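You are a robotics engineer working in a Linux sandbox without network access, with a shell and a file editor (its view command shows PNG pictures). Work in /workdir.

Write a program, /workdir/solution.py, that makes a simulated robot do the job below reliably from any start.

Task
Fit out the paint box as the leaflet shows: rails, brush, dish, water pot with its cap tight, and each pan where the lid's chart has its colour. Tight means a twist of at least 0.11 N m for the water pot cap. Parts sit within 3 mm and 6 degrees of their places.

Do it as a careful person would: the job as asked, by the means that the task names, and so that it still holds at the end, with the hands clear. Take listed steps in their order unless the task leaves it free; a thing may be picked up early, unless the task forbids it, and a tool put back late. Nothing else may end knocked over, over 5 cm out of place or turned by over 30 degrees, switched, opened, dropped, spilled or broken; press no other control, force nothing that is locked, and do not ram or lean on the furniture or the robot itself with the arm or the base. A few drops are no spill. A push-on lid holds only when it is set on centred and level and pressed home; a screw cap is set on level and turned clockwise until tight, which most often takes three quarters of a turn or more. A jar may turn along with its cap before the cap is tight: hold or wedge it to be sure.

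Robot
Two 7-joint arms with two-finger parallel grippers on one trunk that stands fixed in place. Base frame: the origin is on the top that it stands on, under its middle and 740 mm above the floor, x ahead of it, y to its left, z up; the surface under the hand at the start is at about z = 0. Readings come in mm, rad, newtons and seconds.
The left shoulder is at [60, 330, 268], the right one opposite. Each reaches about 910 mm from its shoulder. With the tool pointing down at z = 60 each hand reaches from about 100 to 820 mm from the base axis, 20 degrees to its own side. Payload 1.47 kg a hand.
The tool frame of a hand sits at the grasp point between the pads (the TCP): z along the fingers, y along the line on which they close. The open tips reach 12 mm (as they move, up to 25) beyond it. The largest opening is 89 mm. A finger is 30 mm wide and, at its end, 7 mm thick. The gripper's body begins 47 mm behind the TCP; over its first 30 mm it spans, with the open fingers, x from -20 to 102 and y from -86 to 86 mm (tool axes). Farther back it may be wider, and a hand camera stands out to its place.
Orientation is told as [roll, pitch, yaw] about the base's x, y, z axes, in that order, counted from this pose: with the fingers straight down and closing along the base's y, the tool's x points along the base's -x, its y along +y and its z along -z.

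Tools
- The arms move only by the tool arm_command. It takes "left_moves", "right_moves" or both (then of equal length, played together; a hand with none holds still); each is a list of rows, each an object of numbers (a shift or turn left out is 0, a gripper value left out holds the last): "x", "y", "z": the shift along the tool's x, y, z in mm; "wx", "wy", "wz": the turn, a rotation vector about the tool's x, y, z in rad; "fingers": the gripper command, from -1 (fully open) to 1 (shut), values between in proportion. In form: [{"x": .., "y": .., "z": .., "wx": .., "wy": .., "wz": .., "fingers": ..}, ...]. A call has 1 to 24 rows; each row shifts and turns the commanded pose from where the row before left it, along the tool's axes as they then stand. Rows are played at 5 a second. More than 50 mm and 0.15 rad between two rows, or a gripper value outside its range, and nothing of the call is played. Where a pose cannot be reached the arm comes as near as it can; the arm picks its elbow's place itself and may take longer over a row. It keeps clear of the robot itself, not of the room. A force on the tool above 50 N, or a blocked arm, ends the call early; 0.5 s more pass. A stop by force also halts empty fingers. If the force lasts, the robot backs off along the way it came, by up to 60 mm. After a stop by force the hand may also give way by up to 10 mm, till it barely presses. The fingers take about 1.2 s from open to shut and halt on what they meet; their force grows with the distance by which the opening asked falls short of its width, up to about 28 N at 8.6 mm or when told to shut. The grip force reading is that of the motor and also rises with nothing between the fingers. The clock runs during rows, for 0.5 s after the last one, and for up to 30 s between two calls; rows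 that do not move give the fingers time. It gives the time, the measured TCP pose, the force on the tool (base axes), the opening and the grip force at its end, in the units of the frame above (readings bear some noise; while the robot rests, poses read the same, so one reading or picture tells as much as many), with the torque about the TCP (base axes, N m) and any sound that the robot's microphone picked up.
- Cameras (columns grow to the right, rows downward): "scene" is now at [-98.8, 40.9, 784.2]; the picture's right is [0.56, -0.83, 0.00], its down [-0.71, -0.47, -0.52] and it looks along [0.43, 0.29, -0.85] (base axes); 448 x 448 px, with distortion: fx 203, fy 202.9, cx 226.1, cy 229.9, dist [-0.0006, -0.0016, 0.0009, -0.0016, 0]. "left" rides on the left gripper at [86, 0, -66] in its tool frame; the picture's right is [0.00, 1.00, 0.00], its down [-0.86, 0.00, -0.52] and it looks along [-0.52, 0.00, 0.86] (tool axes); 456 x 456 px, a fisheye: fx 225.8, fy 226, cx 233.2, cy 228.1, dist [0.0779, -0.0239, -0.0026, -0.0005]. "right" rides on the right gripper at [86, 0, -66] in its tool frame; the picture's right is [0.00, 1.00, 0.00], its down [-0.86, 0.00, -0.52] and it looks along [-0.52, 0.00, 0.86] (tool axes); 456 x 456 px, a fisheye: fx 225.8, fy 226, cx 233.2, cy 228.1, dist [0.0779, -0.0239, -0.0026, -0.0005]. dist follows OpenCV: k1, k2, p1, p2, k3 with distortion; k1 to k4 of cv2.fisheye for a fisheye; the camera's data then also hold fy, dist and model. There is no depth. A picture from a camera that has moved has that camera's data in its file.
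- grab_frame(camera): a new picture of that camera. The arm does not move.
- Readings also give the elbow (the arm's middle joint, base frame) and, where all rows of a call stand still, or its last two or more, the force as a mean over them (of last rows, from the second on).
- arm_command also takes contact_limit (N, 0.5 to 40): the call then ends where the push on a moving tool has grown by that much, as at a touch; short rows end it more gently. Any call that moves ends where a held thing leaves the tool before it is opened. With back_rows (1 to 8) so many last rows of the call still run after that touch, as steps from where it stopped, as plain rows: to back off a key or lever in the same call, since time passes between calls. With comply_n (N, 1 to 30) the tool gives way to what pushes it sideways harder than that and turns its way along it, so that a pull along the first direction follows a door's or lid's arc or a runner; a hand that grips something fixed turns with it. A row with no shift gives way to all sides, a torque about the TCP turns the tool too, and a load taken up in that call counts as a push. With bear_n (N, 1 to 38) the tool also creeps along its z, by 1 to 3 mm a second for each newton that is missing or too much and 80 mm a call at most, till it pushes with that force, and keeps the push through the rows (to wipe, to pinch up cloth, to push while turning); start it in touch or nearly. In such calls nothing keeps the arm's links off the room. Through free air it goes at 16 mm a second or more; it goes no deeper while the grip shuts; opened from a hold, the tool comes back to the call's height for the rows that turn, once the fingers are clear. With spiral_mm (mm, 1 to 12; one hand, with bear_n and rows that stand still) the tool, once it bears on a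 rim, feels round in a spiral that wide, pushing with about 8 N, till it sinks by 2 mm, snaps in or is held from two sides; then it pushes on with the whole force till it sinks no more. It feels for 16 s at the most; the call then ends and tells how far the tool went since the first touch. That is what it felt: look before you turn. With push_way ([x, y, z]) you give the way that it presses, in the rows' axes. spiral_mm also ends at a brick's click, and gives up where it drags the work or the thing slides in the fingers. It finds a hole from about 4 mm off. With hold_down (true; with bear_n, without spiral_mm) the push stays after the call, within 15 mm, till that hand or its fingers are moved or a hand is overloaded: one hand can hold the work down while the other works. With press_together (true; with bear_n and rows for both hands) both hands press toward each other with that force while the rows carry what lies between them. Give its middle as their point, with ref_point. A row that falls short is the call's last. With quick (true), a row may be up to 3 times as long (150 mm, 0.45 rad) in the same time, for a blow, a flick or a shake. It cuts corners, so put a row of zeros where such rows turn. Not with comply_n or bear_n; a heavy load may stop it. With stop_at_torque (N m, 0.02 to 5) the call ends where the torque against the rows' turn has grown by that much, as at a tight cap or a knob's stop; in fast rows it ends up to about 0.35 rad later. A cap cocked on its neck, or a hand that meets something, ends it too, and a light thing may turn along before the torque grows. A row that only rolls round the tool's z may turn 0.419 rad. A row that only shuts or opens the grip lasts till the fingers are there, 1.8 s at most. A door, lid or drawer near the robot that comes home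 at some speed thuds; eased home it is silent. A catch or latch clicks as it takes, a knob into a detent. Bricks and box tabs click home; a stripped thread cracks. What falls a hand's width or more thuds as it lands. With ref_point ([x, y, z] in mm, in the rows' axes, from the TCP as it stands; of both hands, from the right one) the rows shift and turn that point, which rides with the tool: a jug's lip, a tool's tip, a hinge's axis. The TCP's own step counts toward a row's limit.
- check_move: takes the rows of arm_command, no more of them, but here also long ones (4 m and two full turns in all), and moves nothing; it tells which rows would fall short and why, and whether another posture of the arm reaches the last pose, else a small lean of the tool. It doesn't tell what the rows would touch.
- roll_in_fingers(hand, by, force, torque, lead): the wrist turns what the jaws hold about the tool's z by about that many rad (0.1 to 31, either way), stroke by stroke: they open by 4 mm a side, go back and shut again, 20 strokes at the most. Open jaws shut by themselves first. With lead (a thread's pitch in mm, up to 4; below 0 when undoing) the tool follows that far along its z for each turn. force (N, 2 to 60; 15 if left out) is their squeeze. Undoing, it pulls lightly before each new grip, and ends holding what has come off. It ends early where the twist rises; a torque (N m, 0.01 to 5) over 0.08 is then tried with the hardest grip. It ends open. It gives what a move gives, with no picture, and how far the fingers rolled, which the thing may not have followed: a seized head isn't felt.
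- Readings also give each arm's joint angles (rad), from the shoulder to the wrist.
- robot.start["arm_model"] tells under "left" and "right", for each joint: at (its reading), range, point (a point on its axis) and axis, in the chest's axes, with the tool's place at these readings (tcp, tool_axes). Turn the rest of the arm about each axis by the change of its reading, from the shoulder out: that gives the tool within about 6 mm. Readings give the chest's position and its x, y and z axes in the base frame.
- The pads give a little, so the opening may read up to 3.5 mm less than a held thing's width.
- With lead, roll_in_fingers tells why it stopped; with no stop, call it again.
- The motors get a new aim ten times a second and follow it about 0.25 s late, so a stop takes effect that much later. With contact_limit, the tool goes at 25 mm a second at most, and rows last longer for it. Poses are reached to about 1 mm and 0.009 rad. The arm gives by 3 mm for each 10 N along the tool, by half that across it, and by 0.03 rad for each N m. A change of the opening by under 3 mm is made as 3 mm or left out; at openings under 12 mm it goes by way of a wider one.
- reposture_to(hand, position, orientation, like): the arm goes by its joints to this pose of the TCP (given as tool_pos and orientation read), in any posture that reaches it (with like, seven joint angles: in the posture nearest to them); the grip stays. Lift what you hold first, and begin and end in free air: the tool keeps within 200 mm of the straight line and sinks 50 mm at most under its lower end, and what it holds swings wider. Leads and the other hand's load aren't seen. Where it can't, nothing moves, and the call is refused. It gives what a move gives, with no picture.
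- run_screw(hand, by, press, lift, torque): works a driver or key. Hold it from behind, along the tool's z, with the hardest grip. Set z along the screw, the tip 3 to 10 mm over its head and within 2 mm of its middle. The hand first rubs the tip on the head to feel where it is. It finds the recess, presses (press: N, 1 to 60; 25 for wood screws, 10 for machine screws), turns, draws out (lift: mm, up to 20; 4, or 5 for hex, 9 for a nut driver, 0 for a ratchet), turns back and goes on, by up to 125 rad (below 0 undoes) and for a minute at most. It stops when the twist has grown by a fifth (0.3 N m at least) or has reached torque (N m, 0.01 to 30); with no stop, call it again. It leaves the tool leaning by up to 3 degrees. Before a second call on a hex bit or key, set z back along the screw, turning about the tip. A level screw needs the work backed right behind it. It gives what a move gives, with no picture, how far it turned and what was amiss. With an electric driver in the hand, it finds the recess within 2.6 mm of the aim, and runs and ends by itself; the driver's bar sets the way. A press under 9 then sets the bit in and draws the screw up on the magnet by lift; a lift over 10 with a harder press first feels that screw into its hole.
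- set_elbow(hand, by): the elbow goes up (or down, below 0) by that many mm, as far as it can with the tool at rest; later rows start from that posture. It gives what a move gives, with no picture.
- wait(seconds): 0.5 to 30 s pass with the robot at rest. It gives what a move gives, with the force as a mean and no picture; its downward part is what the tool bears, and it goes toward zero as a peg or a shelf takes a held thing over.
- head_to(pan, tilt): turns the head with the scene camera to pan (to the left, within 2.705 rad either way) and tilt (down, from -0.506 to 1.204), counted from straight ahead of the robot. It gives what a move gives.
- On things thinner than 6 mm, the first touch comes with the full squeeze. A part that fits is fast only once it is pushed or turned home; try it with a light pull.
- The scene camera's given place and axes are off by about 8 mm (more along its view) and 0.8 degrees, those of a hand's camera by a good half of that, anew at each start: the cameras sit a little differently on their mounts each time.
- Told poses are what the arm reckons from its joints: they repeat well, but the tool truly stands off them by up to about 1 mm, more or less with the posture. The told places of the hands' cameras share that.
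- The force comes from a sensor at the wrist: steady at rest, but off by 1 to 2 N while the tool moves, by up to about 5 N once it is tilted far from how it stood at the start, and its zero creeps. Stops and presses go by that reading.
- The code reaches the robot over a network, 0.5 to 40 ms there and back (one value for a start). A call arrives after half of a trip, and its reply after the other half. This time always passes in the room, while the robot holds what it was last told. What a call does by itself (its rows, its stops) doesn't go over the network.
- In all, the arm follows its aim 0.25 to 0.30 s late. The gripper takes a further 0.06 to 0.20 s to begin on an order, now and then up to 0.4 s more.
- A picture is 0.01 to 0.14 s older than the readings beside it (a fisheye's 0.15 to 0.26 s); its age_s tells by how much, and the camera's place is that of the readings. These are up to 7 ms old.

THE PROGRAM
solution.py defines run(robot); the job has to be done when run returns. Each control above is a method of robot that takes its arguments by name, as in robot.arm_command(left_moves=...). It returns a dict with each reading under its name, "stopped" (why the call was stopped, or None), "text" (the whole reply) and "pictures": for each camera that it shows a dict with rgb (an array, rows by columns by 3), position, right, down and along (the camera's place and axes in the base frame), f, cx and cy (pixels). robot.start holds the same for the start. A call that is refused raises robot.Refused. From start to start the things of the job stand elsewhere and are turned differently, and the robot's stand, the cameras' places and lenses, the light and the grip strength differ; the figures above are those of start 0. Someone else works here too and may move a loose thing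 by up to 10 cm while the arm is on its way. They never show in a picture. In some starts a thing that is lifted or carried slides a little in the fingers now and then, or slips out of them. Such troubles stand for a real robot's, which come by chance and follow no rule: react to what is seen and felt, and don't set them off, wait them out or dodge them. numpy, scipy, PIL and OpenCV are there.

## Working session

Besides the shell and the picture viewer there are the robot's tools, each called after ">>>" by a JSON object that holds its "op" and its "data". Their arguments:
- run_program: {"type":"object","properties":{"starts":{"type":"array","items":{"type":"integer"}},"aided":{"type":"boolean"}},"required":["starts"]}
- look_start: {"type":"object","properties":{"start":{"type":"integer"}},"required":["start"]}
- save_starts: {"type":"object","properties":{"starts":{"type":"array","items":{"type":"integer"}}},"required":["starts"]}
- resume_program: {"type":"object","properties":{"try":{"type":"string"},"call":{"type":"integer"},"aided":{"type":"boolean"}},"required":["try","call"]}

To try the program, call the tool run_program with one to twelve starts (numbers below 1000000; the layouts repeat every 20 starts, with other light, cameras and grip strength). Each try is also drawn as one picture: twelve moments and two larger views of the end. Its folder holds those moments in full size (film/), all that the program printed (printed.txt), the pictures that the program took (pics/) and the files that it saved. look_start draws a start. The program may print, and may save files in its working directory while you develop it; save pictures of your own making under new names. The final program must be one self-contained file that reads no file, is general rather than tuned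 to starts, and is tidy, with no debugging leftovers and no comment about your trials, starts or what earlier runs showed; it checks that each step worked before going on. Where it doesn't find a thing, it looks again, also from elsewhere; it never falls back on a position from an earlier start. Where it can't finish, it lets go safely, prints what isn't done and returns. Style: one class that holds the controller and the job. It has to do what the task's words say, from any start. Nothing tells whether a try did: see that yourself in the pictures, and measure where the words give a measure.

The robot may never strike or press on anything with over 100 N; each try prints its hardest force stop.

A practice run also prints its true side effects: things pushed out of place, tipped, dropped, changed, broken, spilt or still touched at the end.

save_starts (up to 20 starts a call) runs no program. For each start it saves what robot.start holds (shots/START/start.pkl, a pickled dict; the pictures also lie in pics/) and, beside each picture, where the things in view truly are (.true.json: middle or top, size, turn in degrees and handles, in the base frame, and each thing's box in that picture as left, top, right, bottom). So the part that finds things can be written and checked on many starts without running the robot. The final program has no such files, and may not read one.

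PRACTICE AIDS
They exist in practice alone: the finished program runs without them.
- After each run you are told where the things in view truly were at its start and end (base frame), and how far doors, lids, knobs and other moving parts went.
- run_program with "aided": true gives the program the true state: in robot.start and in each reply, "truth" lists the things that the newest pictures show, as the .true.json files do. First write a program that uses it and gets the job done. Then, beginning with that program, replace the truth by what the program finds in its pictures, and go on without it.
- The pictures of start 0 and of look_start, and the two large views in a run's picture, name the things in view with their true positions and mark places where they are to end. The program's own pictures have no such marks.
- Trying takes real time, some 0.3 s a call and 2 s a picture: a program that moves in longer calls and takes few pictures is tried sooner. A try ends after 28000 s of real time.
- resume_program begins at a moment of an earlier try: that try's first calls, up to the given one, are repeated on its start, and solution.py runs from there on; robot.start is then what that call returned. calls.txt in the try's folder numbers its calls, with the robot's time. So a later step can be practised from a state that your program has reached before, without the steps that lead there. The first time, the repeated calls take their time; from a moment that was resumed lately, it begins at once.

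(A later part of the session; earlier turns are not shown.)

>>> {"op": "run_program", "data": {"starts": [73,74,75,76,77,78,79,80,81,82,83,84]}}

```text
start 73: the program ran to its end; ended at 546 s after 395 calls; force stops 0; side effects: none; picture: runs/040_start73/film.png
truly, at the start (base frame, mm): pan rail middle [328.0, 630.0, 16.0], turned -90.0 degrees; pan rail middle [328.0, 150.0, 16.0], turned -90.0 degrees; yellow paint pan middle [255.0, 590.0, 15.0], turned -90.0 degrees; orange paint pan middle [190.0, 100.0, 15.0], turned -90.0 degrees; red paint pan middle [190.0, 620.0, 15.0], turned -90.0 degrees; pink paint pan middle [255.0, 130.0, 15.0], turned -90.0 degrees; purple paint pan middle [190.0, 220.0, 15.0], turned -90.0 degrees; blue paint pan middle [255.0, 650.0, 15.0], turned -90.0 degrees; teal paint pan middle [190.0, 160.0, 15.0], turned -90.0 degrees; green paint pan middle [190.0, 560.0, 15.0], turned -90.0 degrees; brown paint pan middle [255.0, 190.0, 15.0], turned -90.0 degrees; black paint pan middle [190.0, 680.0, 15.0], turned -90.0 degrees; red travel brush middle [400.0, 630.0, 23.0], turned -90.0 degrees; square mixing dish middle [405.0, 75.0, 17.0], turned -90.0 degrees; square water pot middle [405.0, 200.0, 24.0], turned -90.0 degrees; water pot cap middle [405.0, 140.0, 14.0], turned -90.0 degrees
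truly, at the end (base frame, mm): pan rail middle [259.0, 424.0, 20.0], turned -90.0 degrees; pan rail middle [198.0, 425.0, 20.0], turned -90.0 degrees; yellow paint pan middle [259.0, 479.0, 29.0], turned -90.0 degrees; orange paint pan middle [259.0, 452.0, 29.0], turned -90.0 degrees; red paint pan middle [259.0, 425.0, 29.0], turned -90.0 degrees; pink paint pan middle [259.0, 397.0, 29.0], turned -90.0 degrees; purple paint pan middle [259.0, 370.0, 29.0], turned -90.0 degrees; blue paint pan middle [198.0, 479.0, 29.0], turned -90.0 degrees; teal paint pan middle [198.0, 451.0, 29.0], turned -90.0 degrees; green paint pan middle [198.0, 425.0, 29.0], turned -90.0 degrees; brown paint pan middle [198.0, 398.0, 29.0], turned -90.0 degrees; black paint pan middle [198.0, 371.0, 29.0], turned -90.0 degrees; red travel brush middle [229.0, 425.0, 33.0], turned -90.0 degrees; square mixing dish middle [200.0, 316.0, 21.0], turned -90.0 degrees; square water pot middle [258.0, 316.0, 28.0], turned -90.0 degrees; water pot cap middle [258.0, 316.0, 39.0], turned 90.0 degrees
truly, parts that move: paint box lid turns from 0 (shut) to 180 (open) degrees: 180 at the start, 180 to 180 on the way, 180 at the end
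The paint box is fitted out and the cap is tight.

start 74: the program ran to its end; ended at 497 s after 370 calls; force stops 0; side effects: none; picture: runs/040_start74/film.png
truly, at the start (base frame, mm): pan rail middle [328.0, 630.0, 16.0], turned -90.0 degrees; pan rail middle [328.0, 150.0, 16.0], turned -90.0 degrees; yellow paint pan middle [255.0, 590.0, 15.0], turned -90.0 degrees; orange paint pan middle [190.0, 100.0, 15.0], turned -90.0 degrees; red paint pan middle [190.0, 620.0, 15.0], turned -90.0 degrees; pink paint pan middle [255.0, 130.0, 15.0], turned -90.0 degrees; purple paint pan middle [190.0, 220.0, 15.0], turned -90.0 degrees; blue paint pan middle [255.0, 650.0, 15.0], turned -90.0 degrees; teal paint pan middle [190.0, 160.0, 15.0], turned -90.0 degrees; green paint pan middle [190.0, 560.0, 15.0], turned -90.0 degrees; brown paint pan middle [255.0, 190.0, 15.0], turned -90.0 degrees; black paint pan middle [190.0, 680.0, 15.0], turned -90.0 degrees; red travel brush middle [400.0, 630.0, 23.0], turned -90.0 degrees; square mixing dish middle [405.0, 75.0, 17.0], turned -90.0 degrees; square water pot middle [405.0, 200.0, 24.0], turned -90.0 degrees; water pot cap middle [405.0, 140.0, 14.0], turned -90.0 degrees
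truly, at the end (base frame, mm): pan rail middle [259.0, 425.0, 20.0], turned -90.0 degrees; pan rail middle [199.0, 425.0, 20.0], turned -90.0 degrees; yellow paint pan middle [259.0, 479.0, 29.0], turned -90.0 degrees; orange paint pan middle [259.0, 452.0, 29.0], turned -90.0 degrees; red paint pan middle [259.0, 425.0, 29.0], turned -90.0 degrees; pink paint pan middle [259.0, 398.0, 29.0], turned -90.0 degrees; purple paint pan middle [259.0, 371.0, 29.0], turned -90.0 degrees; blue paint pan middle [199.0, 479.0, 29.0], turned -90.0 degrees; teal paint pan middle [199.0, 452.0, 29.0], turned -90.0 degrees; green paint pan middle [199.0, 425.0, 29.0], turned -90.0 degrees; brown paint pan middle [199.0, 398.0, 29.0], turned -90.0 degrees; black paint pan middle [199.0, 371.0, 29.0], turned -90.0 degrees; red travel brush middle [229.0, 424.0, 33.0], turned -90.0 degrees; square mixing dish middle [200.0, 317.0, 21.0], turned -90.0 degrees; square water pot middle [257.0, 316.0, 28.0], turned -90.0 degrees; water pot cap middle [257.0, 316.0, 39.0], turned 90.0 degrees
truly, parts that move: paint box lid turns from 0 (shut) to 180 (open) degrees: 180 at the start, 180 to 180 on the way, 180 at the end
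The paint box is fitted out and the cap is tight.

start 75: the program ran to its end; ended at 510 s after 376 calls; force stops 0; side effects: none; picture: runs/040_start75/film.png
truly, at the start (base frame, mm): pan rail middle [328.0, 630.0, 16.0], turned -90.0 degrees; pan rail middle [328.0, 150.0, 16.0], turned -90.0 degrees; yellow paint pan middle [255.0, 590.0, 15.0], turned -90.0 degrees; orange paint pan middle [190.0, 100.0, 15.0], turned -90.0 degrees; red paint pan middle [190.0, 620.0, 15.0], turned -90.0 degrees; pink paint pan middle [255.0, 130.0, 15.0], turned -90.0 degrees; purple paint pan middle [190.0, 220.0, 15.0], turned -90.0 degrees; blue paint pan middle [255.0, 650.0, 15.0], turned -90.0 degrees; teal paint pan middle [190.0, 160.0, 15.0], turned -90.0 degrees; green paint pan middle [190.0, 560.0, 15.0], turned -90.0 degrees; brown paint pan middle [255.0, 190.0, 15.0], turned -90.0 degrees; black paint pan middle [190.0, 680.0, 15.0], turned -90.0 degrees; red travel brush middle [400.0, 630.0, 23.0], turned -90.0 degrees; square mixing dish middle [405.0, 75.0, 17.0], turned -90.0 degrees; square water pot middle [405.0, 200.0, 24.0], turned -90.0 degrees; water pot cap middle [405.0, 140.0, 14.0], turned -90.0 degrees
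truly, at the end (base frame, mm): pan rail middle [259.0, 425.0, 20.0], turned -90.0 degrees; pan rail middle [199.0, 425.0, 20.0], turned -90.0 degrees; yellow paint pan middle [259.0, 479.0, 29.0], turned -90.0 degrees; orange paint pan middle [259.0, 452.0, 29.0], turned -90.0 degrees; red paint pan middle [259.0, 425.0, 29.0], turned -90.0 degrees; pink paint pan middle [259.0, 398.0, 29.0], turned -90.0 degrees; purple paint pan middle [259.0, 371.0, 29.0], turned -90.0 degrees; blue paint pan middle [200.0, 479.0, 29.0], turned -90.0 degrees; teal paint pan middle [199.0, 452.0, 29.0], turned -90.0 degrees; green paint pan middle [199.0, 425.0, 29.0], turned -90.0 degrees; brown paint pan middle [199.0, 398.0, 29.0], turned -90.0 degrees; black paint pan middle [199.0, 371.0, 29.0], turned -90.0 degrees; red travel brush middle [228.0, 424.0, 33.0], turned -91.0 degrees; square mixing dish middle [199.0, 317.0, 21.0], turned -90.0 degrees; square water pot middle [258.0, 316.0, 28.0], turned -90.0 degrees; water pot cap middle [258.0, 316.0, 39.0], turned 90.0 degrees
truly, parts that move: paint box lid turns from 0 (shut) to 180 (open) degrees: 180 at the start, 180 to 180 on the way, 180 at the end
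The paint box is fitted out and the cap is tight.

start 76: the program ran to its end; ended at 505 s after 375 calls; force stops 0; side effects: none; picture: runs/040_start76/film.png
truly, at the start (base frame, mm): pan rail middle [328.0, 630.0, 16.0], turned -90.0 degrees; pan rail middle [328.0, 150.0, 16.0], turned -90.0 degrees; yellow paint pan middle [255.0, 590.0, 15.0], turned -90.0 degrees; orange paint pan middle [190.0, 100.0, 15.0], turned -90.0 degrees; red paint pan middle [190.0, 620.0, 15.0], turned -90.0 degrees; pink paint pan middle [255.0, 130.0, 15.0], turned -90.0 degrees; purple paint pan middle [190.0, 220.0, 15.0], turned -90.0 degrees; blue paint pan middle [255.0, 650.0, 15.0], turned -90.0 degrees; teal paint pan middle [190.0, 160.0, 15.0], turned -90.0 degrees; green paint pan middle [190.0, 560.0, 15.0], turned -90.0 degrees; brown paint pan middle [255.0, 190.0, 15.0], turned -90.0 degrees; black paint pan middle [190.0, 680.0, 15.0], turned -90.0 degrees; red travel brush middle [400.0, 630.0, 23.0], turned -90.0 degrees; square mixing dish middle [405.0, 75.0, 17.0], turned -90.0 degrees; square water pot middle [405.0, 200.0, 24.0], turned -90.0 degrees; water pot cap middle [405.0, 140.0, 14.0], turned -90.0 degrees
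truly, at the end (base frame, mm): pan rail middle [258.0, 424.0, 20.0], turned -90.0 degrees; pan rail middle [198.0, 425.0, 20.0], turned -90.0 degrees; yellow paint pan middle [259.0, 478.0, 29.0], turned -90.0 degrees; orange paint pan middle [258.0, 451.0, 29.0], turned -90.0 degrees; red paint pan middle [258.0, 424.0, 29.0], turned -91.0 degrees; pink paint pan middle [258.0, 397.0, 29.0], turned -90.0 degrees; purple paint pan middle [257.0, 370.0, 29.0], turned -90.0 degrees; blue paint pan middle [198.0, 479.0, 29.0], turned -90.0 degrees; teal paint pan middle [198.0, 452.0, 29.0], turned -91.0 degrees; green paint pan middle [198.0, 425.0, 29.0], turned -91.0 degrees; brown paint pan middle [197.0, 398.0, 29.0], turned -90.0 degrees; black paint pan middle [197.0, 371.0, 29.0], turned -90.0 degrees; red travel brush middle [229.0, 424.0, 33.0], turned -90.0 degrees; square mixing dish middle [199.0, 317.0, 21.0], turned -90.0 degrees; square water pot middle [257.0, 316.0, 28.0], turned -89.0 degrees; water pot cap middle [257.0, 316.0, 39.0], turned 91.0 degrees
truly, parts that move: paint box lid turns from 0 (shut) to 180 (open) degrees: 180 at the start, 180 to 180 on the way, 180 at the end
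The paint box is fitted out and the cap is tight.

start 77: the program ran to its end; ended at 532 s after 383 calls; force stops 0; side effects: none; picture: runs/040_start77/film.png
truly, at the start (base frame, mm): pan rail middle [328.0, 630.0, 16.0], turned -90.0 degrees; pan rail middle [328.0, 150.0, 16.0], turned -90.0 degrees; yellow paint pan middle [255.0, 590.0, 15.0], turned -90.0 degrees; orange paint pan middle [190.0, 100.0, 15.0], turned -90.0 degrees; red paint pan middle [190.0, 620.0, 15.0], turned -90.0 degrees; pink paint pan middle [255.0, 130.0, 15.0], turned -90.0 degrees; purple paint pan middle [190.0, 220.0, 15.0], turned -90.0 degrees; blue paint pan middle [255.0, 650.0, 15.0], turned -90.0 degrees; teal paint pan middle [190.0, 160.0, 15.0], turned -90.0 degrees; green paint pan middle [190.0, 560.0, 15.0], turned -90.0 degrees; brown paint pan middle [255.0, 190.0, 15.0], turned -90.0 degrees; black paint pan middle [190.0, 680.0, 15.0], turned -90.0 degrees; red travel brush middle [400.0, 630.0, 23.0], turned -90.0 degrees; square mixing dish middle [405.0, 75.0, 17.0], turned -90.0 degrees; square water pot middle [405.0, 200.0, 24.0], turned -90.0 degrees; water pot cap middle [405.0, 140.0, 14.0], turned -90.0 degrees
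truly, at the end (base frame, mm): pan rail middle [259.0, 425.0, 20.0], turned -90.0 degrees; pan rail middle [199.0, 425.0, 20.0], turned -90.0 degrees; yellow paint pan middle [259.0, 479.0, 29.0], turned -90.0 degrees; orange paint pan middle [259.0, 452.0, 29.0], turned -90.0 degrees; red paint pan middle [259.0, 425.0, 29.0], turned -90.0 degrees; pink paint pan middle [259.0, 398.0, 29.0], turned -90.0 degrees; purple paint pan middle [259.0, 371.0, 29.0], turned -90.0 degrees; blue paint pan middle [199.0, 479.0, 29.0], turned -90.0 degrees; teal paint pan middle [199.0, 452.0, 29.0], turned -90.0 degrees; green paint pan middle [199.0, 425.0, 29.0], turned -90.0 degrees; brown paint pan middle [198.0, 398.0, 29.0], turned -90.0 degrees; black paint pan middle [198.0, 371.0, 29.0], turned -90.0 degrees; red travel brush middle [228.0, 425.0, 33.0], turned -90.0 degrees; square mixing dish middle [199.0, 317.0, 21.0], turned -90.0 degrees; square water pot middle [257.0, 316.0, 28.0], turned -90.0 degrees; water pot cap middle [257.0, 316.0, 39.0], turned 90.0 degrees
The paint box is fitted out and the cap is tight.

start 78: the program ran to its end; ended at 633 s after 442 calls; force stops 0; side effects: none; picture: runs/040_start78/film.png
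truly, at the start (base frame, mm): pan rail middle [328.0, 630.0, 16.0], turned -90.0 degrees; pan rail middle [328.0, 150.0, 16.0], turned -90.0 degrees; yellow paint pan middle [255.0, 590.0, 15.0], turned -90.0 degrees; orange paint pan middle [190.0, 100.0, 15.0], turned -90.0 degrees; red paint pan middle [190.0, 620.0, 15.0], turned -90.0 degrees; pink paint pan middle [255.0, 130.0, 15.0], turned -90.0 degrees; purple paint pan middle [190.0, 220.0, 15.0], turned -90.0 degrees; blue paint pan middle [255.0, 650.0, 15.0], turned -90.0 degrees; teal paint pan middle [190.0, 160.0, 15.0], turned -90.0 degrees; green paint pan middle [190.0, 560.0, 15.0], turned -90.0 degrees; brown paint pan middle [255.0, 190.0, 15.0], turned -90.0 degrees; black paint pan middle [190.0, 680.0, 15.0], turned -90.0 degrees; red travel brush middle [400.0, 630.0, 23.0], turned -90.0 degrees; square mixing dish middle [405.0, 75.0, 17.0], turned -90.0 degrees; square water pot middle [405.0, 200.0, 24.0], turned -90.0 degrees; water pot cap middle [405.0, 140.0, 14.0], turned -90.0 degrees
truly, at the end (base frame, mm): pan rail middle [259.0, 424.0, 20.0], turned -90.0 degrees; pan rail middle [199.0, 425.0, 20.0], turned -90.0 degrees; yellow paint pan middle [259.0, 479.0, 29.0], turned -90.0 degrees; orange paint pan middle [259.0, 451.0, 29.0], turned -90.0 degrees; red paint pan middle [259.0, 425.0, 29.0], turned -90.0 degrees; pink paint pan middle [259.0, 397.0, 29.0], turned -90.0 degrees; purple paint pan middle [259.0, 370.0, 29.0], turned -90.0 degrees; blue paint pan middle [199.0, 479.0, 29.0], turned -90.0 degrees; teal paint pan middle [199.0, 452.0, 29.0], turned -90.0 degrees; green paint pan middle [198.0, 425.0, 29.0], turned -91.0 degrees; brown paint pan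 middle [198.0, 398.0, 29.0], turned -90.0 degrees; black paint pan middle [198.0, 371.0, 29.0], turned -90.0 degrees; red travel brush middle [229.0, 425.0, 33.0], turned -90.0 degrees; square mixing dish middle [199.0, 317.0, 21.0], turned -90.0 degrees; square water pot middle [257.0, 316.0, 28.0], turned -90.0 degrees; water pot cap middle [257.0, 316.0, 39.0], turned 90.0 degrees
truly, parts that move: paint box lid turns from 0 (shut) to 180 (open) degrees: 180 at the start, 180 to 180 on the way, 180 at the end
The paint box is fitted out and the cap is tight.

start 79: the program ran to its end; ended at 538 s after 381 calls; force stops 0; side effects: none; picture: runs/040_start79/film.png
truly, at the start (base frame, mm): pan rail middle [328.0, 630.0, 16.0], turned -90.0 degrees; pan rail middle [328.0, 150.0, 16.0], turned -90.0 degrees; yellow paint pan middle [255.0, 590.0, 15.0], turned -90.0 degrees; orange paint pan middle [190.0, 100.0, 15.0], turned -90.0 degrees; red paint pan middle [190.0, 620.0, 15.0], turned -90.0 degrees; pink paint pan middle [255.0, 130.0, 15.0], turned -90.0 degrees; purple paint pan middle [190.0, 220.0, 15.0], turned -90.0 degrees; blue paint pan middle [255.0, 650.0, 15.0], turned -90.0 degrees; teal paint pan middle [190.0, 160.0, 15.0], turned -90.0 degrees; green paint pan middle [190.0, 560.0, 15.0], turned -90.0 degrees; brown paint pan middle [255.0, 190.0, 15.0], turned -90.0 degrees; black paint pan middle [190.0, 680.0, 15.0], turned -90.0 degrees; red travel brush middle [400.0, 630.0, 23.0], turned -90.0 degrees; square mixing dish middle [405.0, 75.0, 17.0], turned -90.0 degrees; square water pot middle [405.0, 200.0, 24.0], turned -90.0 degrees; water pot cap middle [405.0, 140.0, 14.0], turned -90.0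 degrees
truly, at the end (base frame, mm): pan rail middle [259.0, 425.0, 20.0], turned -90.0 degrees; pan rail middle [199.0, 425.0, 20.0], turned -90.0 degrees; yellow paint pan middle [258.0, 479.0, 29.0], turned -90.0 degrees; orange paint pan middle [259.0, 452.0, 29.0], turned -90.0 degrees; red paint pan middle [259.0, 425.0, 29.0], turned -90.0 degrees; pink paint pan middle [259.0, 397.0, 29.0], turned -90.0 degrees; purple paint pan middle [259.0, 371.0, 29.0], turned -89.0 degrees; blue paint pan middle [199.0, 479.0, 29.0], turned -90.0 degrees; teal paint pan middle [198.0, 452.0, 29.0], turned -90.0 degrees; green paint pan middle [199.0, 425.0, 29.0], turned -90.0 degrees; brown paint pan middle [198.0, 398.0, 29.0], turned -90.0 degrees; black paint pan middle [198.0, 371.0, 29.0], turned -90.0 degrees; red travel brush middle [229.0, 424.0, 33.0], turned -90.0 degrees; square mixing dish middle [199.0, 317.0, 21.0], turned -91.0 degrees; square water pot middle [257.0, 316.0, 28.0], turned -89.0 degrees; water pot cap middle [257.0, 316.0, 39.0], turned 91.0 degrees
truly, parts that move: paint box lid turns from 0 (shut) to 180 (open) degrees: 180 at the start, 180 to 180 on the way, 180 at the end
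The paint box is fitted out and the cap is tight.

start 80: the program ran to its end; ended at 503 s after 371 calls; force stops 0; side effects: none; picture: runs/040_start80/film.png
truly, at the start (base frame, mm): pan rail middle [328.0, 630.0, 16.0], turned -90.0 degrees; pan rail middle [328.0, 150.0, 16.0], turned -90.0 degrees; yellow paint pan middle [255.0, 590.0, 15.0], turned -90.0 degrees; orange paint pan middle [190.0, 100.0, 15.0], turned -90.0 degrees; red paint pan middle [190.0, 620.0, 15.0], turned -90.0 degrees; pink paint pan middle [255.0, 130.0, 15.0], turned -90.0 degrees; purple paint pan middle [190.0, 220.0, 15.0], turned -90.0 degrees; blue paint pan middle [255.0, 650.0, 15.0], turned -90.0 degrees; teal paint pan middle [190.0, 160.0, 15.0], turned -90.0 degrees; green paint pan middle [190.0, 560.0, 15.0], turned -90.0 degrees; brown paint pan middle [255.0, 190.0, 15.0], turned -90.0 degrees; black paint pan middle [190.0, 680.0, 15.0], turned -90.0 degrees; red travel brush middle [400.0, 630.0, 23.0], turned -90.0 degrees; square mixing dish middle [405.0, 75.0, 17.0], turned -90.0 degrees; square water pot middle [405.0, 200.0, 24.0], turned -90.0 degrees; water pot cap middle [405.0, 140.0, 14.0], turned -90.0 degrees
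truly, at the end (base frame, mm): pan rail middle [259.0, 425.0, 20.0], turned -90.0 degrees; pan rail middle [198.0, 425.0, 20.0], turned -90.0 degrees; yellow paint pan middle [259.0, 479.0, 29.0], turned -90.0 degrees; orange paint pan middle [259.0, 452.0, 29.0], turned -90.0 degrees; red paint pan middle [259.0, 425.0, 29.0], turned -90.0 degrees; pink paint pan middle [259.0, 398.0, 29.0], turned -90.0 degrees; purple paint pan middle [259.0, 371.0, 29.0], turned -90.0 degrees; blue paint pan middle [198.0, 479.0, 29.0], turned -90.0 degrees; teal paint pan middle [198.0, 452.0, 29.0], turned -90.0 degrees; green paint pan middle [198.0, 425.0, 29.0], turned -90.0 degrees; brown paint pan middle [198.0, 398.0, 29.0], turned -91.0 degrees; black paint pan middle [199.0, 371.0, 29.0], turned -90.0 degrees; red travel brush middle [229.0, 424.0, 33.0], turned -90.0 degrees; square mixing dish middle [200.0, 317.0, 21.0], turned -90.0 degrees; square water pot middle [257.0, 317.0, 28.0], turned -90.0 degrees; water pot cap middle [257.0, 317.0, 39.0], turned 91.0 degrees
The paint box is fitted out and the cap is tight.

start 81: the program ran to its end; ended at 551 s after 390 calls; force stops 0; side effects: none; picture: runs/040_start81/film.png
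truly, at the start (base frame, mm): pan rail middle [328.0, 630.0, 16.0], turned -90.0 degrees; pan rail middle [328.0, 150.0, 16.0], turned -90.0 degrees; yellow paint pan middle [255.0, 590.0, 15.0], turned -90.0 degrees; orange paint pan middle [190.0, 100.0, 15.0], turned -90.0 degrees; red paint pan middle [190.0, 620.0, 15.0], turned -90.0 degrees; pink paint pan middle [255.0, 130.0, 15.0], turned -90.0 degrees; purple paint pan middle [190.0, 220.0, 15.0], turned -90.0 degrees; blue paint pan middle [255.0, 650.0, 15.0], turned -90.0 degrees; teal paint pan middle [190.0, 160.0, 15.0], turned -90.0 degrees; green paint pan middle [190.0, 560.0, 15.0], turned -90.0 degrees; brown paint pan middle [255.0, 190.0, 15.0], turned -90.0 degrees; black paint pan middle [190.0, 680.0, 15.0], turned -90.0 degrees; red travel brush middle [400.0, 630.0, 23.0], turned -90.0 degrees; square mixing dish middle [405.0, 75.0, 17.0], turned -90.0 degrees; square water pot middle [405.0, 200.0, 24.0], turned -90.0 degrees; water pot cap middle [405.0, 140.0, 14.0], turned -90.0 degrees
truly, at the end (base frame, mm): pan rail middle [259.0, 425.0, 20.0], turned -90.0 degrees; pan rail middle [199.0, 424.0, 20.0], turned -90.0 degrees; yellow paint pan middle [259.0, 479.0, 29.0], turned -90.0 degrees; orange paint pan middle [259.0, 452.0, 29.0], turned -90.0 degrees; red paint pan middle [259.0, 425.0, 29.0], turned -90.0 degrees; pink paint pan middle [259.0, 398.0, 29.0], turned -90.0 degrees; purple paint pan middle [259.0, 371.0, 29.0], turned -90.0 degrees; blue paint pan middle [199.0, 478.0, 29.0], turned -90.0 degrees; teal paint pan middle [199.0, 451.0, 29.0], turned -90.0 degrees; green paint pan middle [199.0, 424.0, 29.0], turned -91.0 degrees; brown paint pan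 middle [199.0, 397.0, 29.0], turned -91.0 degrees; black paint pan middle [198.0, 370.0, 29.0], turned -90.0 degrees; red travel brush middle [229.0, 424.0, 33.0], turned -91.0 degrees; square mixing dish middle [200.0, 317.0, 21.0], turned -90.0 degrees; square water pot middle [258.0, 317.0, 28.0], turned -90.0 degrees; water pot cap middle [258.0, 317.0, 39.0], turned 90.0 degrees
The paint box is fitted out and the cap is tight.

start 82: the program ran to its end; ended at 505 s after 373 calls; force stops 0; side effects: none; picture: runs/040_start82/film.png
truly, at the start (base frame, mm): pan rail middle [328.0, 630.0, 16.0], turned -90.0 degrees; pan rail middle [328.0, 150.0, 16.0], turned -90.0 degrees; yellow paint pan middle [255.0, 590.0, 15.0], turned -90.0 degrees; orange paint pan middle [190.0, 100.0, 15.0], turned -90.0 degrees; red paint pan middle [190.0, 620.0, 15.0], turned -90.0 degrees; pink paint pan middle [255.0, 130.0, 15.0], turned -90.0 degrees; purple paint pan middle [190.0, 220.0, 15.0], turned -90.0 degrees; blue paint pan middle [255.0, 650.0, 15.0], turned -90.0 degrees; teal paint pan middle [190.0, 160.0, 15.0], turned -90.0 degrees; green paint pan middle [190.0, 560.0, 15.0], turned -90.0 degrees; brown paint pan middle [255.0, 190.0, 15.0], turned -90.0 degrees; black paint pan middle [190.0, 680.0, 15.0], turned -90.0 degrees; red travel brush middle [400.0, 630.0, 23.0], turned -90.0 degrees; square mixing dish middle [405.0, 75.0, 17.0], turned -90.0 degrees; square water pot middle [405.0, 200.0, 24.0], turned -90.0 degrees; water pot cap middle [405.0, 140.0, 14.0], turned -90.0 degrees
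truly, at the end (base frame, mm): pan rail middle [259.0, 424.0, 20.0], turned -90.0 degrees; pan rail middle [198.0, 425.0, 20.0], turned -90.0 degrees; yellow paint pan middle [259.0, 478.0, 29.0], turned -91.0 degrees; orange paint pan middle [259.0, 451.0, 29.0], turned -90.0 degrees; red paint pan middle [259.0, 424.0, 29.0], turned -90.0 degrees; pink paint pan middle [259.0, 397.0, 29.0], turned -90.0 degrees; purple paint pan middle [258.0, 370.0, 29.0], turned -90.0 degrees; blue paint pan middle [199.0, 479.0, 29.0], turned -91.0 degrees; teal paint pan middle [198.0, 452.0, 29.0], turned -90.0 degrees; green paint pan middle [198.0, 425.0, 29.0], turned -90.0 degrees; brown paint pan middle [198.0, 398.0, 29.0], turned -90.0 degrees; black paint pan middle [198.0, 371.0, 29.0], turned -90.0 degrees; red travel brush middle [229.0, 424.0, 33.0], turned -90.0 degrees; square mixing dish middle [199.0, 317.0, 21.0], turned -90.0 degrees; square water pot middle [257.0, 316.0, 28.0], turned -89.0 degrees; water pot cap middle [257.0, 316.0, 39.0], turned 91.0 degrees
truly, parts that move: paint box lid turns from 0 (shut) to 180 (open) degrees: 180 at the start, 180 to 180 on the way, 180 at the end
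The paint box is fitted out and the cap is tight.

start 83: the program ran to its end; ended at 551 s after 405 calls; force stops 0; side effects: none; picture: runs/040_start83/film.png
truly, at the start (base frame, mm): pan rail middle [328.0, 630.0, 16.0], turned -90.0 degrees; pan rail middle [328.0, 150.0, 16.0], turned -90.0 degrees; yellow paint pan middle [255.0, 590.0, 15.0], turned -90.0 degrees; orange paint pan middle [190.0, 100.0, 15.0], turned -90.0 degrees; red paint pan middle [190.0, 620.0, 15.0], turned -90.0 degrees; pink paint pan middle [255.0, 130.0, 15.0], turned -90.0 degrees; purple paint pan middle [190.0, 220.0, 15.0], turned -90.0 degrees; blue paint pan middle [255.0, 650.0, 15.0], turned -90.0 degrees; teal paint pan middle [190.0, 160.0, 15.0], turned -90.0 degrees; green paint pan middle [190.0, 560.0, 15.0], turned -90.0 degrees; brown paint pan middle [255.0, 190.0, 15.0], turned -90.0 degrees; black paint pan middle [190.0, 680.0, 15.0], turned -90.0 degrees; red travel brush middle [400.0, 630.0, 23.0], turned -90.0 degrees; square mixing dish middle [405.0, 75.0, 17.0], turned -90.0 degrees; square water pot middle [405.0, 200.0, 24.0], turned -90.0 degrees; water pot cap middle [405.0, 140.0, 14.0], turned -90.0 degrees
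truly, at the end (base frame, mm): pan rail middle [259.0, 425.0, 20.0], turned -90.0 degrees; pan rail middle [199.0, 425.0, 20.0], turned -90.0 degrees; yellow paint pan middle [259.0, 479.0, 29.0], turned -90.0 degrees; orange paint pan middle [259.0, 452.0, 29.0], turned -90.0 degrees; red paint pan middle [259.0, 425.0, 29.0], turned -90.0 degrees; pink paint pan middle [259.0, 398.0, 29.0], turned -90.0 degrees; purple paint pan middle [259.0, 371.0, 29.0], turned -89.0 degrees; blue paint pan middle [199.0, 479.0, 29.0], turned -90.0 degrees; teal paint pan middle [199.0, 452.0, 29.0], turned -91.0 degrees; green paint pan middle [198.0, 425.0, 29.0], turned -90.0 degrees; brown paint pan middle [198.0, 398.0, 29.0], turned -90.0 degrees; black paint pan middle [198.0, 371.0, 29.0], turned -90.0 degrees; red travel brush middle [229.0, 424.0, 33.0], turned -89.0 degrees; square mixing dish middle [199.0, 317.0, 21.0], turned -90.0 degrees; square water pot middle [258.0, 317.0, 28.0], turned -90.0 degrees; water pot cap middle [258.0, 317.0, 39.0], turned 90.0 degrees
truly, parts that move: paint box lid turns from 0 (shut) to 180 (open) degrees: 180 at the start, 180 to 180 on the way, 180 at the end
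The paint box is fitted out and the cap is tight.

start 84: the program ran to its end; ended at 514 s after 372 calls; force stops 0; side effects: none; picture: runs/040_start84/film.png
truly, at the start (base frame, mm): pan rail middle [328.0, 630.0, 16.0], turned -90.0 degrees; pan rail middle [328.0, 150.0, 16.0], turned -90.0 degrees; yellow paint pan middle [255.0, 590.0, 15.0], turned -90.0 degrees; orange paint pan middle [190.0, 100.0, 15.0], turned -90.0 degrees; red paint pan middle [190.0, 620.0, 15.0], turned -90.0 degrees; pink paint pan middle [255.0, 130.0, 15.0], turned -90.0 degrees; purple paint pan middle [190.0, 220.0, 15.0], turned -90.0 degrees; blue paint pan middle [255.0, 650.0, 15.0], turned -90.0 degrees; teal paint pan middle [190.0, 160.0, 15.0], turned -90.0 degrees; green paint pan middle [190.0, 560.0, 15.0], turned -90.0 degrees; brown paint pan middle [255.0, 190.0, 15.0], turned -90.0 degrees; black paint pan middle [190.0, 680.0, 15.0], turned -90.0 degrees; red travel brush middle [400.0, 630.0, 23.0], turned -90.0 degrees; square mixing dish middle [405.0, 75.0, 17.0], turned -90.0 degrees; square water pot middle [405.0, 200.0, 24.0], turned -90.0 degrees; water pot cap middle [405.0, 140.0, 14.0], turned -90.0 degrees
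truly, at the end (base frame, mm): pan rail middle [259.0, 424.0, 20.0], turned -90.0 degrees; pan rail middle [199.0, 424.0, 20.0], turned -90.0 degrees; yellow paint pan middle [259.0, 478.0, 29.0], turned -90.0 degrees; orange paint pan middle [259.0, 451.0, 29.0], turned -90.0 degrees; red paint pan middle [259.0, 424.0, 29.0], turned -90.0 degrees; pink paint pan middle [259.0, 397.0, 29.0], turned -90.0 degrees; purple paint pan middle [259.0, 370.0, 29.0], turned -90.0 degrees; blue paint pan middle [199.0, 478.0, 29.0], turned -90.0 degrees; teal paint pan middle [199.0, 451.0, 29.0], turned -90.0 degrees; green paint pan middle [199.0, 424.0, 29.0], turned -90.0 degrees; brown paint pan middle [199.0, 397.0, 29.0], turned -90.0 degrees; black paint pan middle [199.0, 370.0, 29.0], turned -90.0 degrees; red travel brush middle [229.0, 423.0, 33.0], turned -90.0 degrees; square mixing dish middle [200.0, 316.0, 21.0], turned -90.0 degrees; square water pot middle [258.0, 315.0, 28.0], turned -90.0 degrees; water pot cap middle [258.0, 315.0, 39.0], turned 90.0 degrees
The paint box is fitted out and the cap is tight.
```

View /workdir/runs/040_start78/film.png

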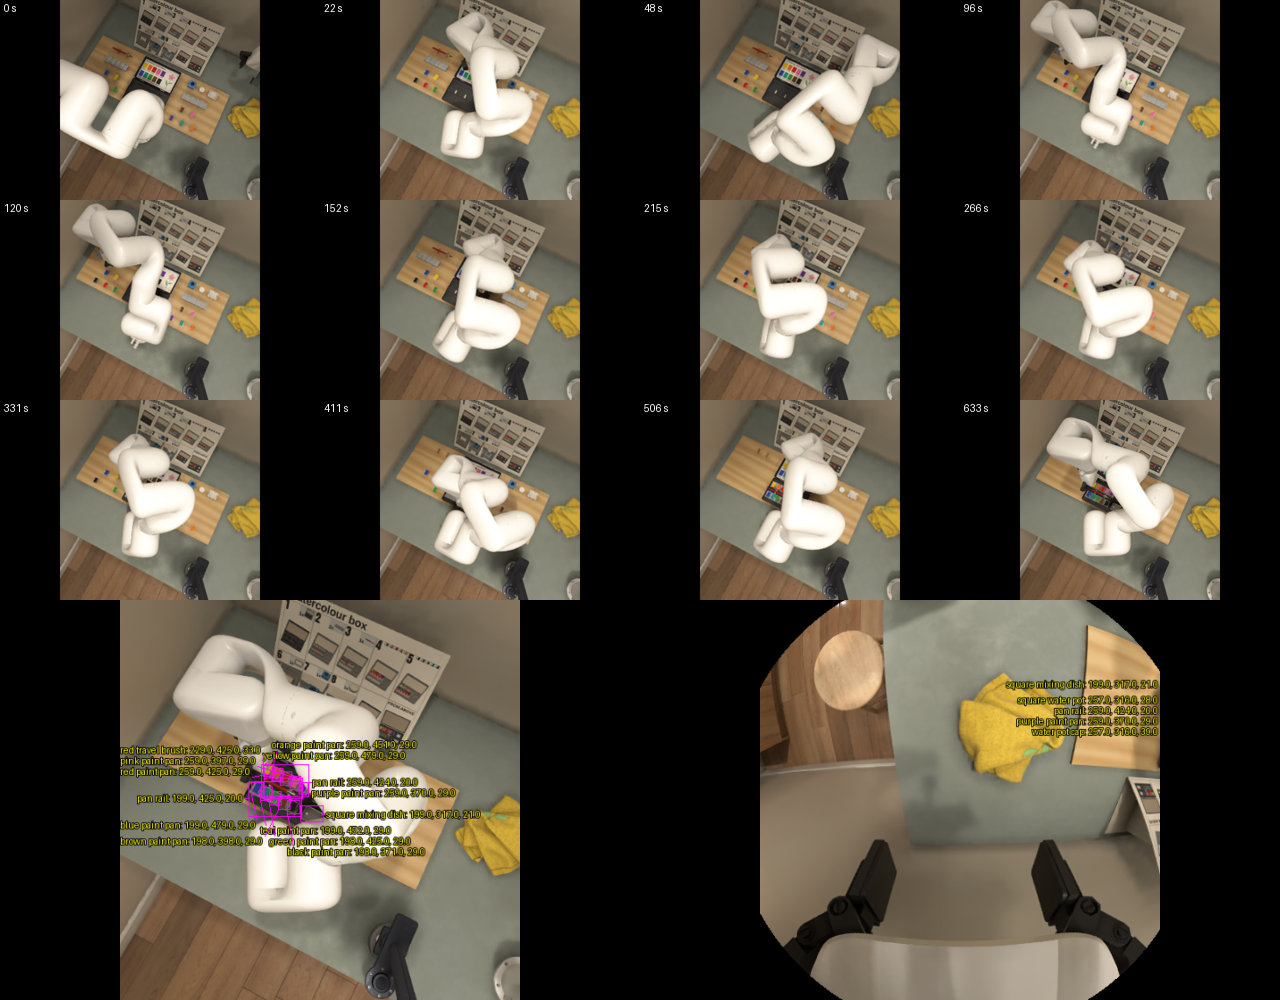

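```bash
cd /workdir; cat dev/lst.py; sed -n '1,3p;60,66p' runs/040_start78/calls.txt | cut -c1-250; grep -h roll_in runs/040_start*/calls.txt | cut -c1-220; cat runs/040_start78/printed.txt | cut -c1-200
```

```text
import json,glob,numpy as np,math,sys
run,a=sys.argv[1],int(sys.argv[2]); b=int(sys.argv[3]) if len(sys.argv)>3 else 99999
fs=sorted((int(f.split('/')[-1].split('_')[0]),f) for f in glob.glob(f'/workdir/runs/{run}/pics/*_left.json'))
for n,f in fs:
    if not a<=n<=b: continue
    d=json.load(open(f)); R=np.column_stack([d['right'],d['down'],d['along']])
    Rc=np.column_stack([[0,1,0],[-.857,0,-.515],[-.515,0,.857]])
    T=R@Rc.T; p=np.array(d['position'])-T@[86,0,-66]
    print('%d:%.0f,%.0f,%.0f/%.0f'%(n,*p,math.degrees(math.atan2(-T[0,1],T[1,1]))),end=' ')
print()
1 1.8 s arm_command
2 5.1 s arm_command
3 8.1 s reposture_to
60 119.7 s arm_command
61 121.2 s arm_command
62 122.4 s arm_command
63 122.4 s grab_frame
64 124.2 s arm_command
65 126.6 s arm_command
66 126.6 s grab_frame
382 529.7 s roll_in_fingers
357 480.3 s roll_in_fingers
363 493.7 s roll_in_fingers
362 487.0 s roll_in_fingers
370 515.6 s roll_in_fingers
429 616.2 s roll_in_fingers
368 518.6 s roll_in_fingers
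358 485.1 s roll_in_fingers
377 533.0 s roll_in_fingers
360 488.7 s roll_in_fingers
392 532.4 s roll_in_fingers
359 495.1 s roll_in_fingers
The paint box is fitted out and the cap is tight.
```

```bash
cd /workdir; for s in 74 73 77 78 79 81 83; do echo "== $s"; python3 dev/lst.py 040_start$s 11 | sed -E 's/:/ /g' | tr -d '\n' | cut -c1-2300; echo; done; for s in 73 74 75 76 77 78 79 80 81 82 83 84; do echo -n "$s:$(ls runs/040_start$s/pics/*_left.json | wc -l) "; done
```

```text
== 74
12 289,401,260/100 15 331,394,153/131 17 347,427,86/-180 20 367,444,85/91 22 381,427,85/0 25 262,427,85/90 32 301,200,197/90 35 327,140,219/0 37 324,640,217/0 40 302,680,198/90 47 329,629,85/89 52 329,629,42/90 56 259,423,86/90 65 258,423,83/90 71 328,150,85/89 75 328,150,42/90 79 198,422,84/90 88 199,423,84/90 94 400,636,84/91 98 401,635,44/90 102 230,427,85/90 111 229,428,83/90 116 191,218,85/92 121 190,219,43/90 124 259,369,85/90 133 259,370,82/90 140 258,128,86/92 144 257,129,42/91 147 259,395,85/90 156 259,396,84/91 162 189,620,85/92 166 191,619,41/91 169 257,423,85/90 178 259,423,81/90 186 191,100,85/92 190 191,100,43/90 193 259,451,86/90 202 258,453,82/90 207 255,590,84/92 212 257,589,42/91 215 258,477,85/90 224 260,477,83/90 229 189,680,85/92 233 191,679,42/90 236 198,370,85/90 245 198,369,82/90 251 254,189,84/91 256 256,189,42/90 259 197,396,85/90 268 198,397,82/90 274 190,560,85/92 278 192,559,42/90 281 198,423,85/90 290 197,424,82/90 296 189,161,85/91 300 190,159,43/91 304 196,451,85/90 312 198,452,83/90 317 254,651,84/92 322 256,650,42/91 325 197,479,85/90 333 199,479,83/90 340 405,75,84/177 344 406,75,40/180 347 199,317,84/180 355 199,317,83/180 361 405,199,83/180 365 406,200,42/180 368 259,317,84/180 376 258,318,83/180 382 406,141,85/-180 386 406,140,37/180 389 258,317,84/-180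 400 258,316,85/47 404 260,424,85/90 406 319,462,133/-0 408 240,445,143/90 

== 73
12 289,400,261/100 15 330,387,153/131 17 343,420,85/-179 20 366,437,86/90 22 378,421,84/0 25 259,419,85/90 32 300,201,198/90 35 326,141,218/0 37 324,641,218/-0 40 300,680,198/90 47 327,631,85/89 52 327,630,42/90 56 258,425,84/90 65 258,424,86/90 71 327,150,85/89 75 327,150,42/90 79 196,424,86/90 88 198,424,83/90 94 399,636,83/91 98 400,635,44/90 102 227,429,83/90 111 228,430,83/90 117 190,220,85/92 122 190,220,41/89 128 257,424,85/90 131 327,208,113/90 133 229,208,113/90 135 227,328,113/90 137 328,328,113/90 143 184,191,85/88 147 185,190,43/87 150 257,371,84/90 159 258,370,83/90 165 256,129,85/92 169 255,129,42/91 172 257,397,86/90 181 257,397,85/90 186 188,620,84/92 191 190,620,43/90 194 256,424,84/90 205 258,424,83/90 211 190,100,84/92 215 191,100,43/91 219 258,451,85/90 227 258,453,82/90 233 254,590,83/92 237 255,590,42/91 240 257,478,84/90 249 258,479,82/90 254 189,681,84/91 258 190,680,43/90 262 197,371,84/90 270 197,370,83/90 276 253,191,85/92 281 255,190,42/90 284 197,397,84/90 292 196,397,83/90 298 190,561,85/91 302 189,558,42/90 305 197,423,85/90 313 198,423,82/90 320 192,159,85/92 324 190,160,42/91 327 198,450,84/90 338 198,449,83/90 343 254,649,85/92 347 254,650,42/89 350 198,478,84/90 359 197,478,82/90 365 402,76,83/176 369 405,75,40/180 373 198,317,84/180 381 200,317,83/180 386 405,199,84/-180 390 405,200,42/180 394 257,316,84/180 402 258,316,85/180 407 405,140,84/180 411 405,141,37/180 414 258,317,85/-180 426 256,316,84/45 430 259,424,85/90 432 318,460,133/-1 434 238,445,143/90 

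== 77
12 289,401,260/101 15 331,392,153/130 17 347,426,85/-179 20 368,442,86/90 22 380,426,84/0 25 261,425,84/91 32 302,202,198/90 35 325,143,218/-0 37 330,642,220/-1 40 303,682,198/90 47 329,632,84/89 52 329,631,42/90 56 260,425,85/90 66 260,426,83/90 71 330,151,85/89 76 329,150,41/90 80 200,424,84/90 89 200,426,83/90 95 400,640,85/91 97 401,635,85/90 101 402,636,44/90 105 230,431,84/90 114 230,431,83/90 119 192,221,86/92 124 193,220,42/90 127 259,372,85/90 136 260,371,83/90 142 258,131,83/92 147 258,130,43/91 150 259,398,84/90 159 261,398,83/90 165 188,622,85/92 169 189,622,42/90 172 260,426,84/90 185 259,426,83/91 191 194,101,85/92 195 192,99,42/91 199 259,454,85/90 207 259,453,85/90 213 254,594,85/92 217 256,591,43/91 220 259,480,84/90 229 260,481,82/90 234 191,686,85/91 238 191,681,42/90 242 199,373,86/90 250 200,373,82/90 256 257,191,85/92 261 258,190,42/91 264 200,399,84/90 274 198,398,82/90 279 190,564,85/92 283 191,562,43/90 286 199,425,86/90 296 198,427,82/90 302 192,161,84/92 307 192,160,42/91 310 199,454,84/90 318 200,454,84/90 324 256,655,85/91 328 256,652,43/90 331 199,482,84/90 341 199,482,83/90 347 406,78,84/177 349 408,74,84/-180 353 408,75,40/-180 356 201,320,85/180 368 204,320,83/180 373 409,202,85/180 378 407,200,43/180 381 259,320,85/180 391 260,319,82/180 397 408,141,84/180 401 407,140,37/180 404 260,319,84/180 415 259,319,85/48 419 260,426,86/90 421 321,462,132/-0 423 241,448,143/90 

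== 78
12 289,400,260/100 15 333,387,152/131 17 349,420,85/-179 20 368,437,85/90 22 383,421,85/1 25 263,420,86/90 32 299,200,199/90 35 326,139,219/-0 37 323,641,217/0 40 300,679,198/90 47 329,628,84/89 52 328,629,42/90 56 258,427,84/90 74 329,628,83/90 79 328,629,42/90 83 257,424,85/90 100 329,628,83/90 103 259,422,85/90 108 384,629,113/-90 110 284,628,112/-90 113 285,508,113/-90 118 385,509,113/-90 124 330,682,85/90 128 329,683,42/90 132 259,424,85/90 145 257,423,85/90 150 327,148,84/89 155 328,149,42/90 158 197,423,85/90 167 197,424,85/90 172 399,635,85/91 176 400,634,44/90 180 227,428,85/89 188 227,428,82/90 195 187,220,84/91 199 190,220,42/90 202 258,369,84/89 211 258,369,82/90 216 253,129,84/92 220 256,129,42/90 223 257,396,85/90 232 257,397,83/90 237 188,618,84/92 241 189,620,42/90 245 258,424,85/90 253 257,424,82/90 259 189,98,84/92 264 190,99,42/90 267 257,451,85/90 275 257,450,82/90 280 254,590,84/91 285 256,589,42/90 288 256,477,84/90 296 259,477,81/90 303 188,680,83/92 307 190,679,42/90 310 196,370,84/90 319 197,370,82/90 325 253,189,84/91 329 254,189,42/89 332 196,396,85/90 341 196,396,81/90 347 188,558,85/92 351 190,559,42/90 354 198,423,85/90 363 197,423,82/90 369 189,159,84/92 373 189,160,42/90 376 198,451,84/90 384 199,452,85/90 390 257,650,84/91 394 255,649,43/90 397 199,477,84/90 407 199,478,82/90 414 403,74,84/177 418 404,74,41/179 421 201,316,84/180 431 200,319,83/-180 437 405,198,84/180 441 405,199,43/179 444 258,316,84/179 452 258,316,83/180 457 404,139,84/180 462 404,139,37/179 465 258,317,84/180 476 259,316,85/43 480 259,424,85/89 482 319,461,133/-0 484 239,445,142/90 

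== 79
12 290,401,260/100 15 330,392,153/130 17 346,425,85/-179 20 366,442,85/90 22 379,426,85/1 25 261,425,86/90 32 300,201,197/90 35 326,140,218/-0 37 325,640,217/-0 40 302,680,198/90 47 329,631,85/89 52 329,631,41/90 56 259,425,85/90 65 259,424,83/90 71 329,150,84/89 76 329,150,42/90 79 200,425,85/90 89 199,424,83/90 95 402,635,86/91 99 401,635,44/90 103 229,429,85/90 112 230,428,83/90 117 192,220,86/92 122 191,220,42/90 125 260,370,86/90 134 259,370,83/90 140 256,129,85/92 145 257,130,43/90 148 258,397,85/90 157 259,396,83/90 162 190,619,85/92 167 192,620,43/90 170 259,423,85/90 179 259,424,83/90 186 191,98,84/92 190 191,100,42/90 193 258,450,86/90 204 259,451,82/90 209 256,591,83/91 214 256,591,43/91 217 259,478,85/90 228 258,478,83/90 233 191,681,83/91 238 192,681,43/90 241 200,371,85/90 250 198,371,83/90 256 255,190,84/92 260 256,190,43/90 263 199,396,85/90 272 199,397,85/90 277 190,561,85/92 281 192,561,42/90 285 199,425,85/90 293 199,424,83/90 299 190,160,84/92 304 191,160,41/90 307 201,452,85/90 321 200,450,82/90 326 257,651,83/91 330 256,651,42/90 334 200,479,85/89 342 200,479,83/90 348 406,76,85/177 352 406,75,41/180 356 200,317,85/180 365 201,318,81/179 372 405,200,84/179 376 406,201,43/179 379 258,318,85/180 389 259,318,83/180 395 406,140,84/180 399 405,141,36/180 402 258,317,84/180 413 258,316,85/-21 417 260,425,85/90 419 320,462,133/-0 421 240,445,142/90 

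== 81
12 290,401,260/100 15 327,396,152/131 17 344,428,85/-180 20 364,445,86/90 22 377,429,85/0 25 258,428,85/91 32 302,202,199/90 35 326,141,218/0 37 326,641,217/-0 40 300,681,199/90 47 327,631,85/89 52 328,632,42/90 56 259,426,85/90 66 258,426,84/90 71 328,150,85/89 75 259,425,85/90 78 383,150,114/90 81 284,150,113/90 83 283,270,113/90 85 383,270,113/90 91 312,90,85/90 95 313,90,43/91 99 199,424,84/90 108 199,426,83/90 113 398,637,86/91 118 401,636,43/89 121 229,428,86/90 130 228,430,83/90 135 191,220,86/92 140 191,221,42/89 143 258,371,85/90 152 258,371,83/90 158 256,129,85/92 163 257,130,42/90 166 259,398,84/90 175 259,398,83/90 180 189,621,85/92 184 191,621,43/91 188 258,424,85/90 196 258,425,82/90 203 190,102,84/92 207 191,100,42/89 210 257,452,85/90 219 258,452,85/90 224 256,590,85/92 229 255,591,43/90 232 257,478,85/90 240 259,479,83/90 246 191,682,84/91 250 190,681,43/90 253 199,371,85/90 262 198,371,83/90 268 255,190,85/92 272 256,192,42/90 276 198,398,85/90 284 198,399,84/90 289 188,560,84/92 293 190,561,43/90 297 199,423,85/90 305 199,424,83/90 311 190,161,84/92 316 191,160,43/90 319 198,451,85/90 327 199,452,83/90 333 254,651,85/91 337 255,651,42/90 340 198,478,86/90 348 199,478,82/90 356 407,76,85/177 360 405,76,41/180 363 199,318,84/180 376 200,317,83/180 381 407,202,85/180 385 406,202,44/179 388 259,317,85/180 397 258,318,83/-180 402 406,141,83/-180 406 406,141,37/-180 409 258,319,85/180 421 258,318,85/-15 425 260,425,85/90 427 319,462,133/0 429 239,447,143/90 

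== 83
11 289,402,260/100 14 324,388,153/131 16 339,421,85/-180 19 360,438,85/91 21 373,420,85/0 24 254,421,85/90 31 299,201,198/90 34 325,140,217/-0 36 327,642,218/-0 39 301,680,198/90 46 328,631,85/89 51 328,630,42/90 55 258,426,86/90 65 259,425,83/90 70 328,150,85/89 75 328,151,42/90 79 198,424,84/90 88 198,425,84/90 94 402,638,84/91 96 402,638,85/90 100 400,639,37/90 104 229,428,84/90 123 329,635,82/90 125 331,634,85/90 129 332,632,35/90 133 228,429,85/90 142 228,431,83/89 148 190,221,85/91 152 190,220,43/89 156 258,371,85/90 165 258,370,83/90 170 253,130,87/92 174 256,130,42/90 178 258,397,84/90 186 259,397,83/90 192 189,620,84/92 196 191,621,43/90 199 258,424,85/90 208 257,425,83/90 214 189,99,84/92 219 190,100,42/91 222 260,452,86/90 231 259,452,83/90 236 253,591,84/92 240 256,591,42/91 243 258,478,84/90 252 258,478,82/90 258 190,682,84/91 263 191,680,42/90 266 199,370,85/90 275 197,369,82/90 281 254,190,84/92 285 256,191,42/90 288 197,397,85/90 297 197,398,83/90 302 188,560,85/92 306 191,562,43/90 309 198,426,84/90 318 198,426,82/90 325 188,162,84/91 329 190,160,42/90 333 198,452,83/90 343 199,452,85/89 349 256,649,85/91 353 256,651,42/90 356 200,478,83/90 366 200,479,83/90 373 406,76,85/177 377 406,74,40/-180 380 201,317,86/180 391 200,319,82/180 396 405,201,83/-180 400 405,200,42/179 403 257,318,84/180 414 258,319,82/-180 419 406,140,85/180 423 405,141,38/179 426 257,318,84/180 438 258,318,85/-20 442 260,425,85/90 444 319,462,133/-0 446 240,447,143/90 

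73:85 74:78 75:78 76:78 77:80 78:90 79:78 80:78 81:84 82:78 83:83 84:78 
```

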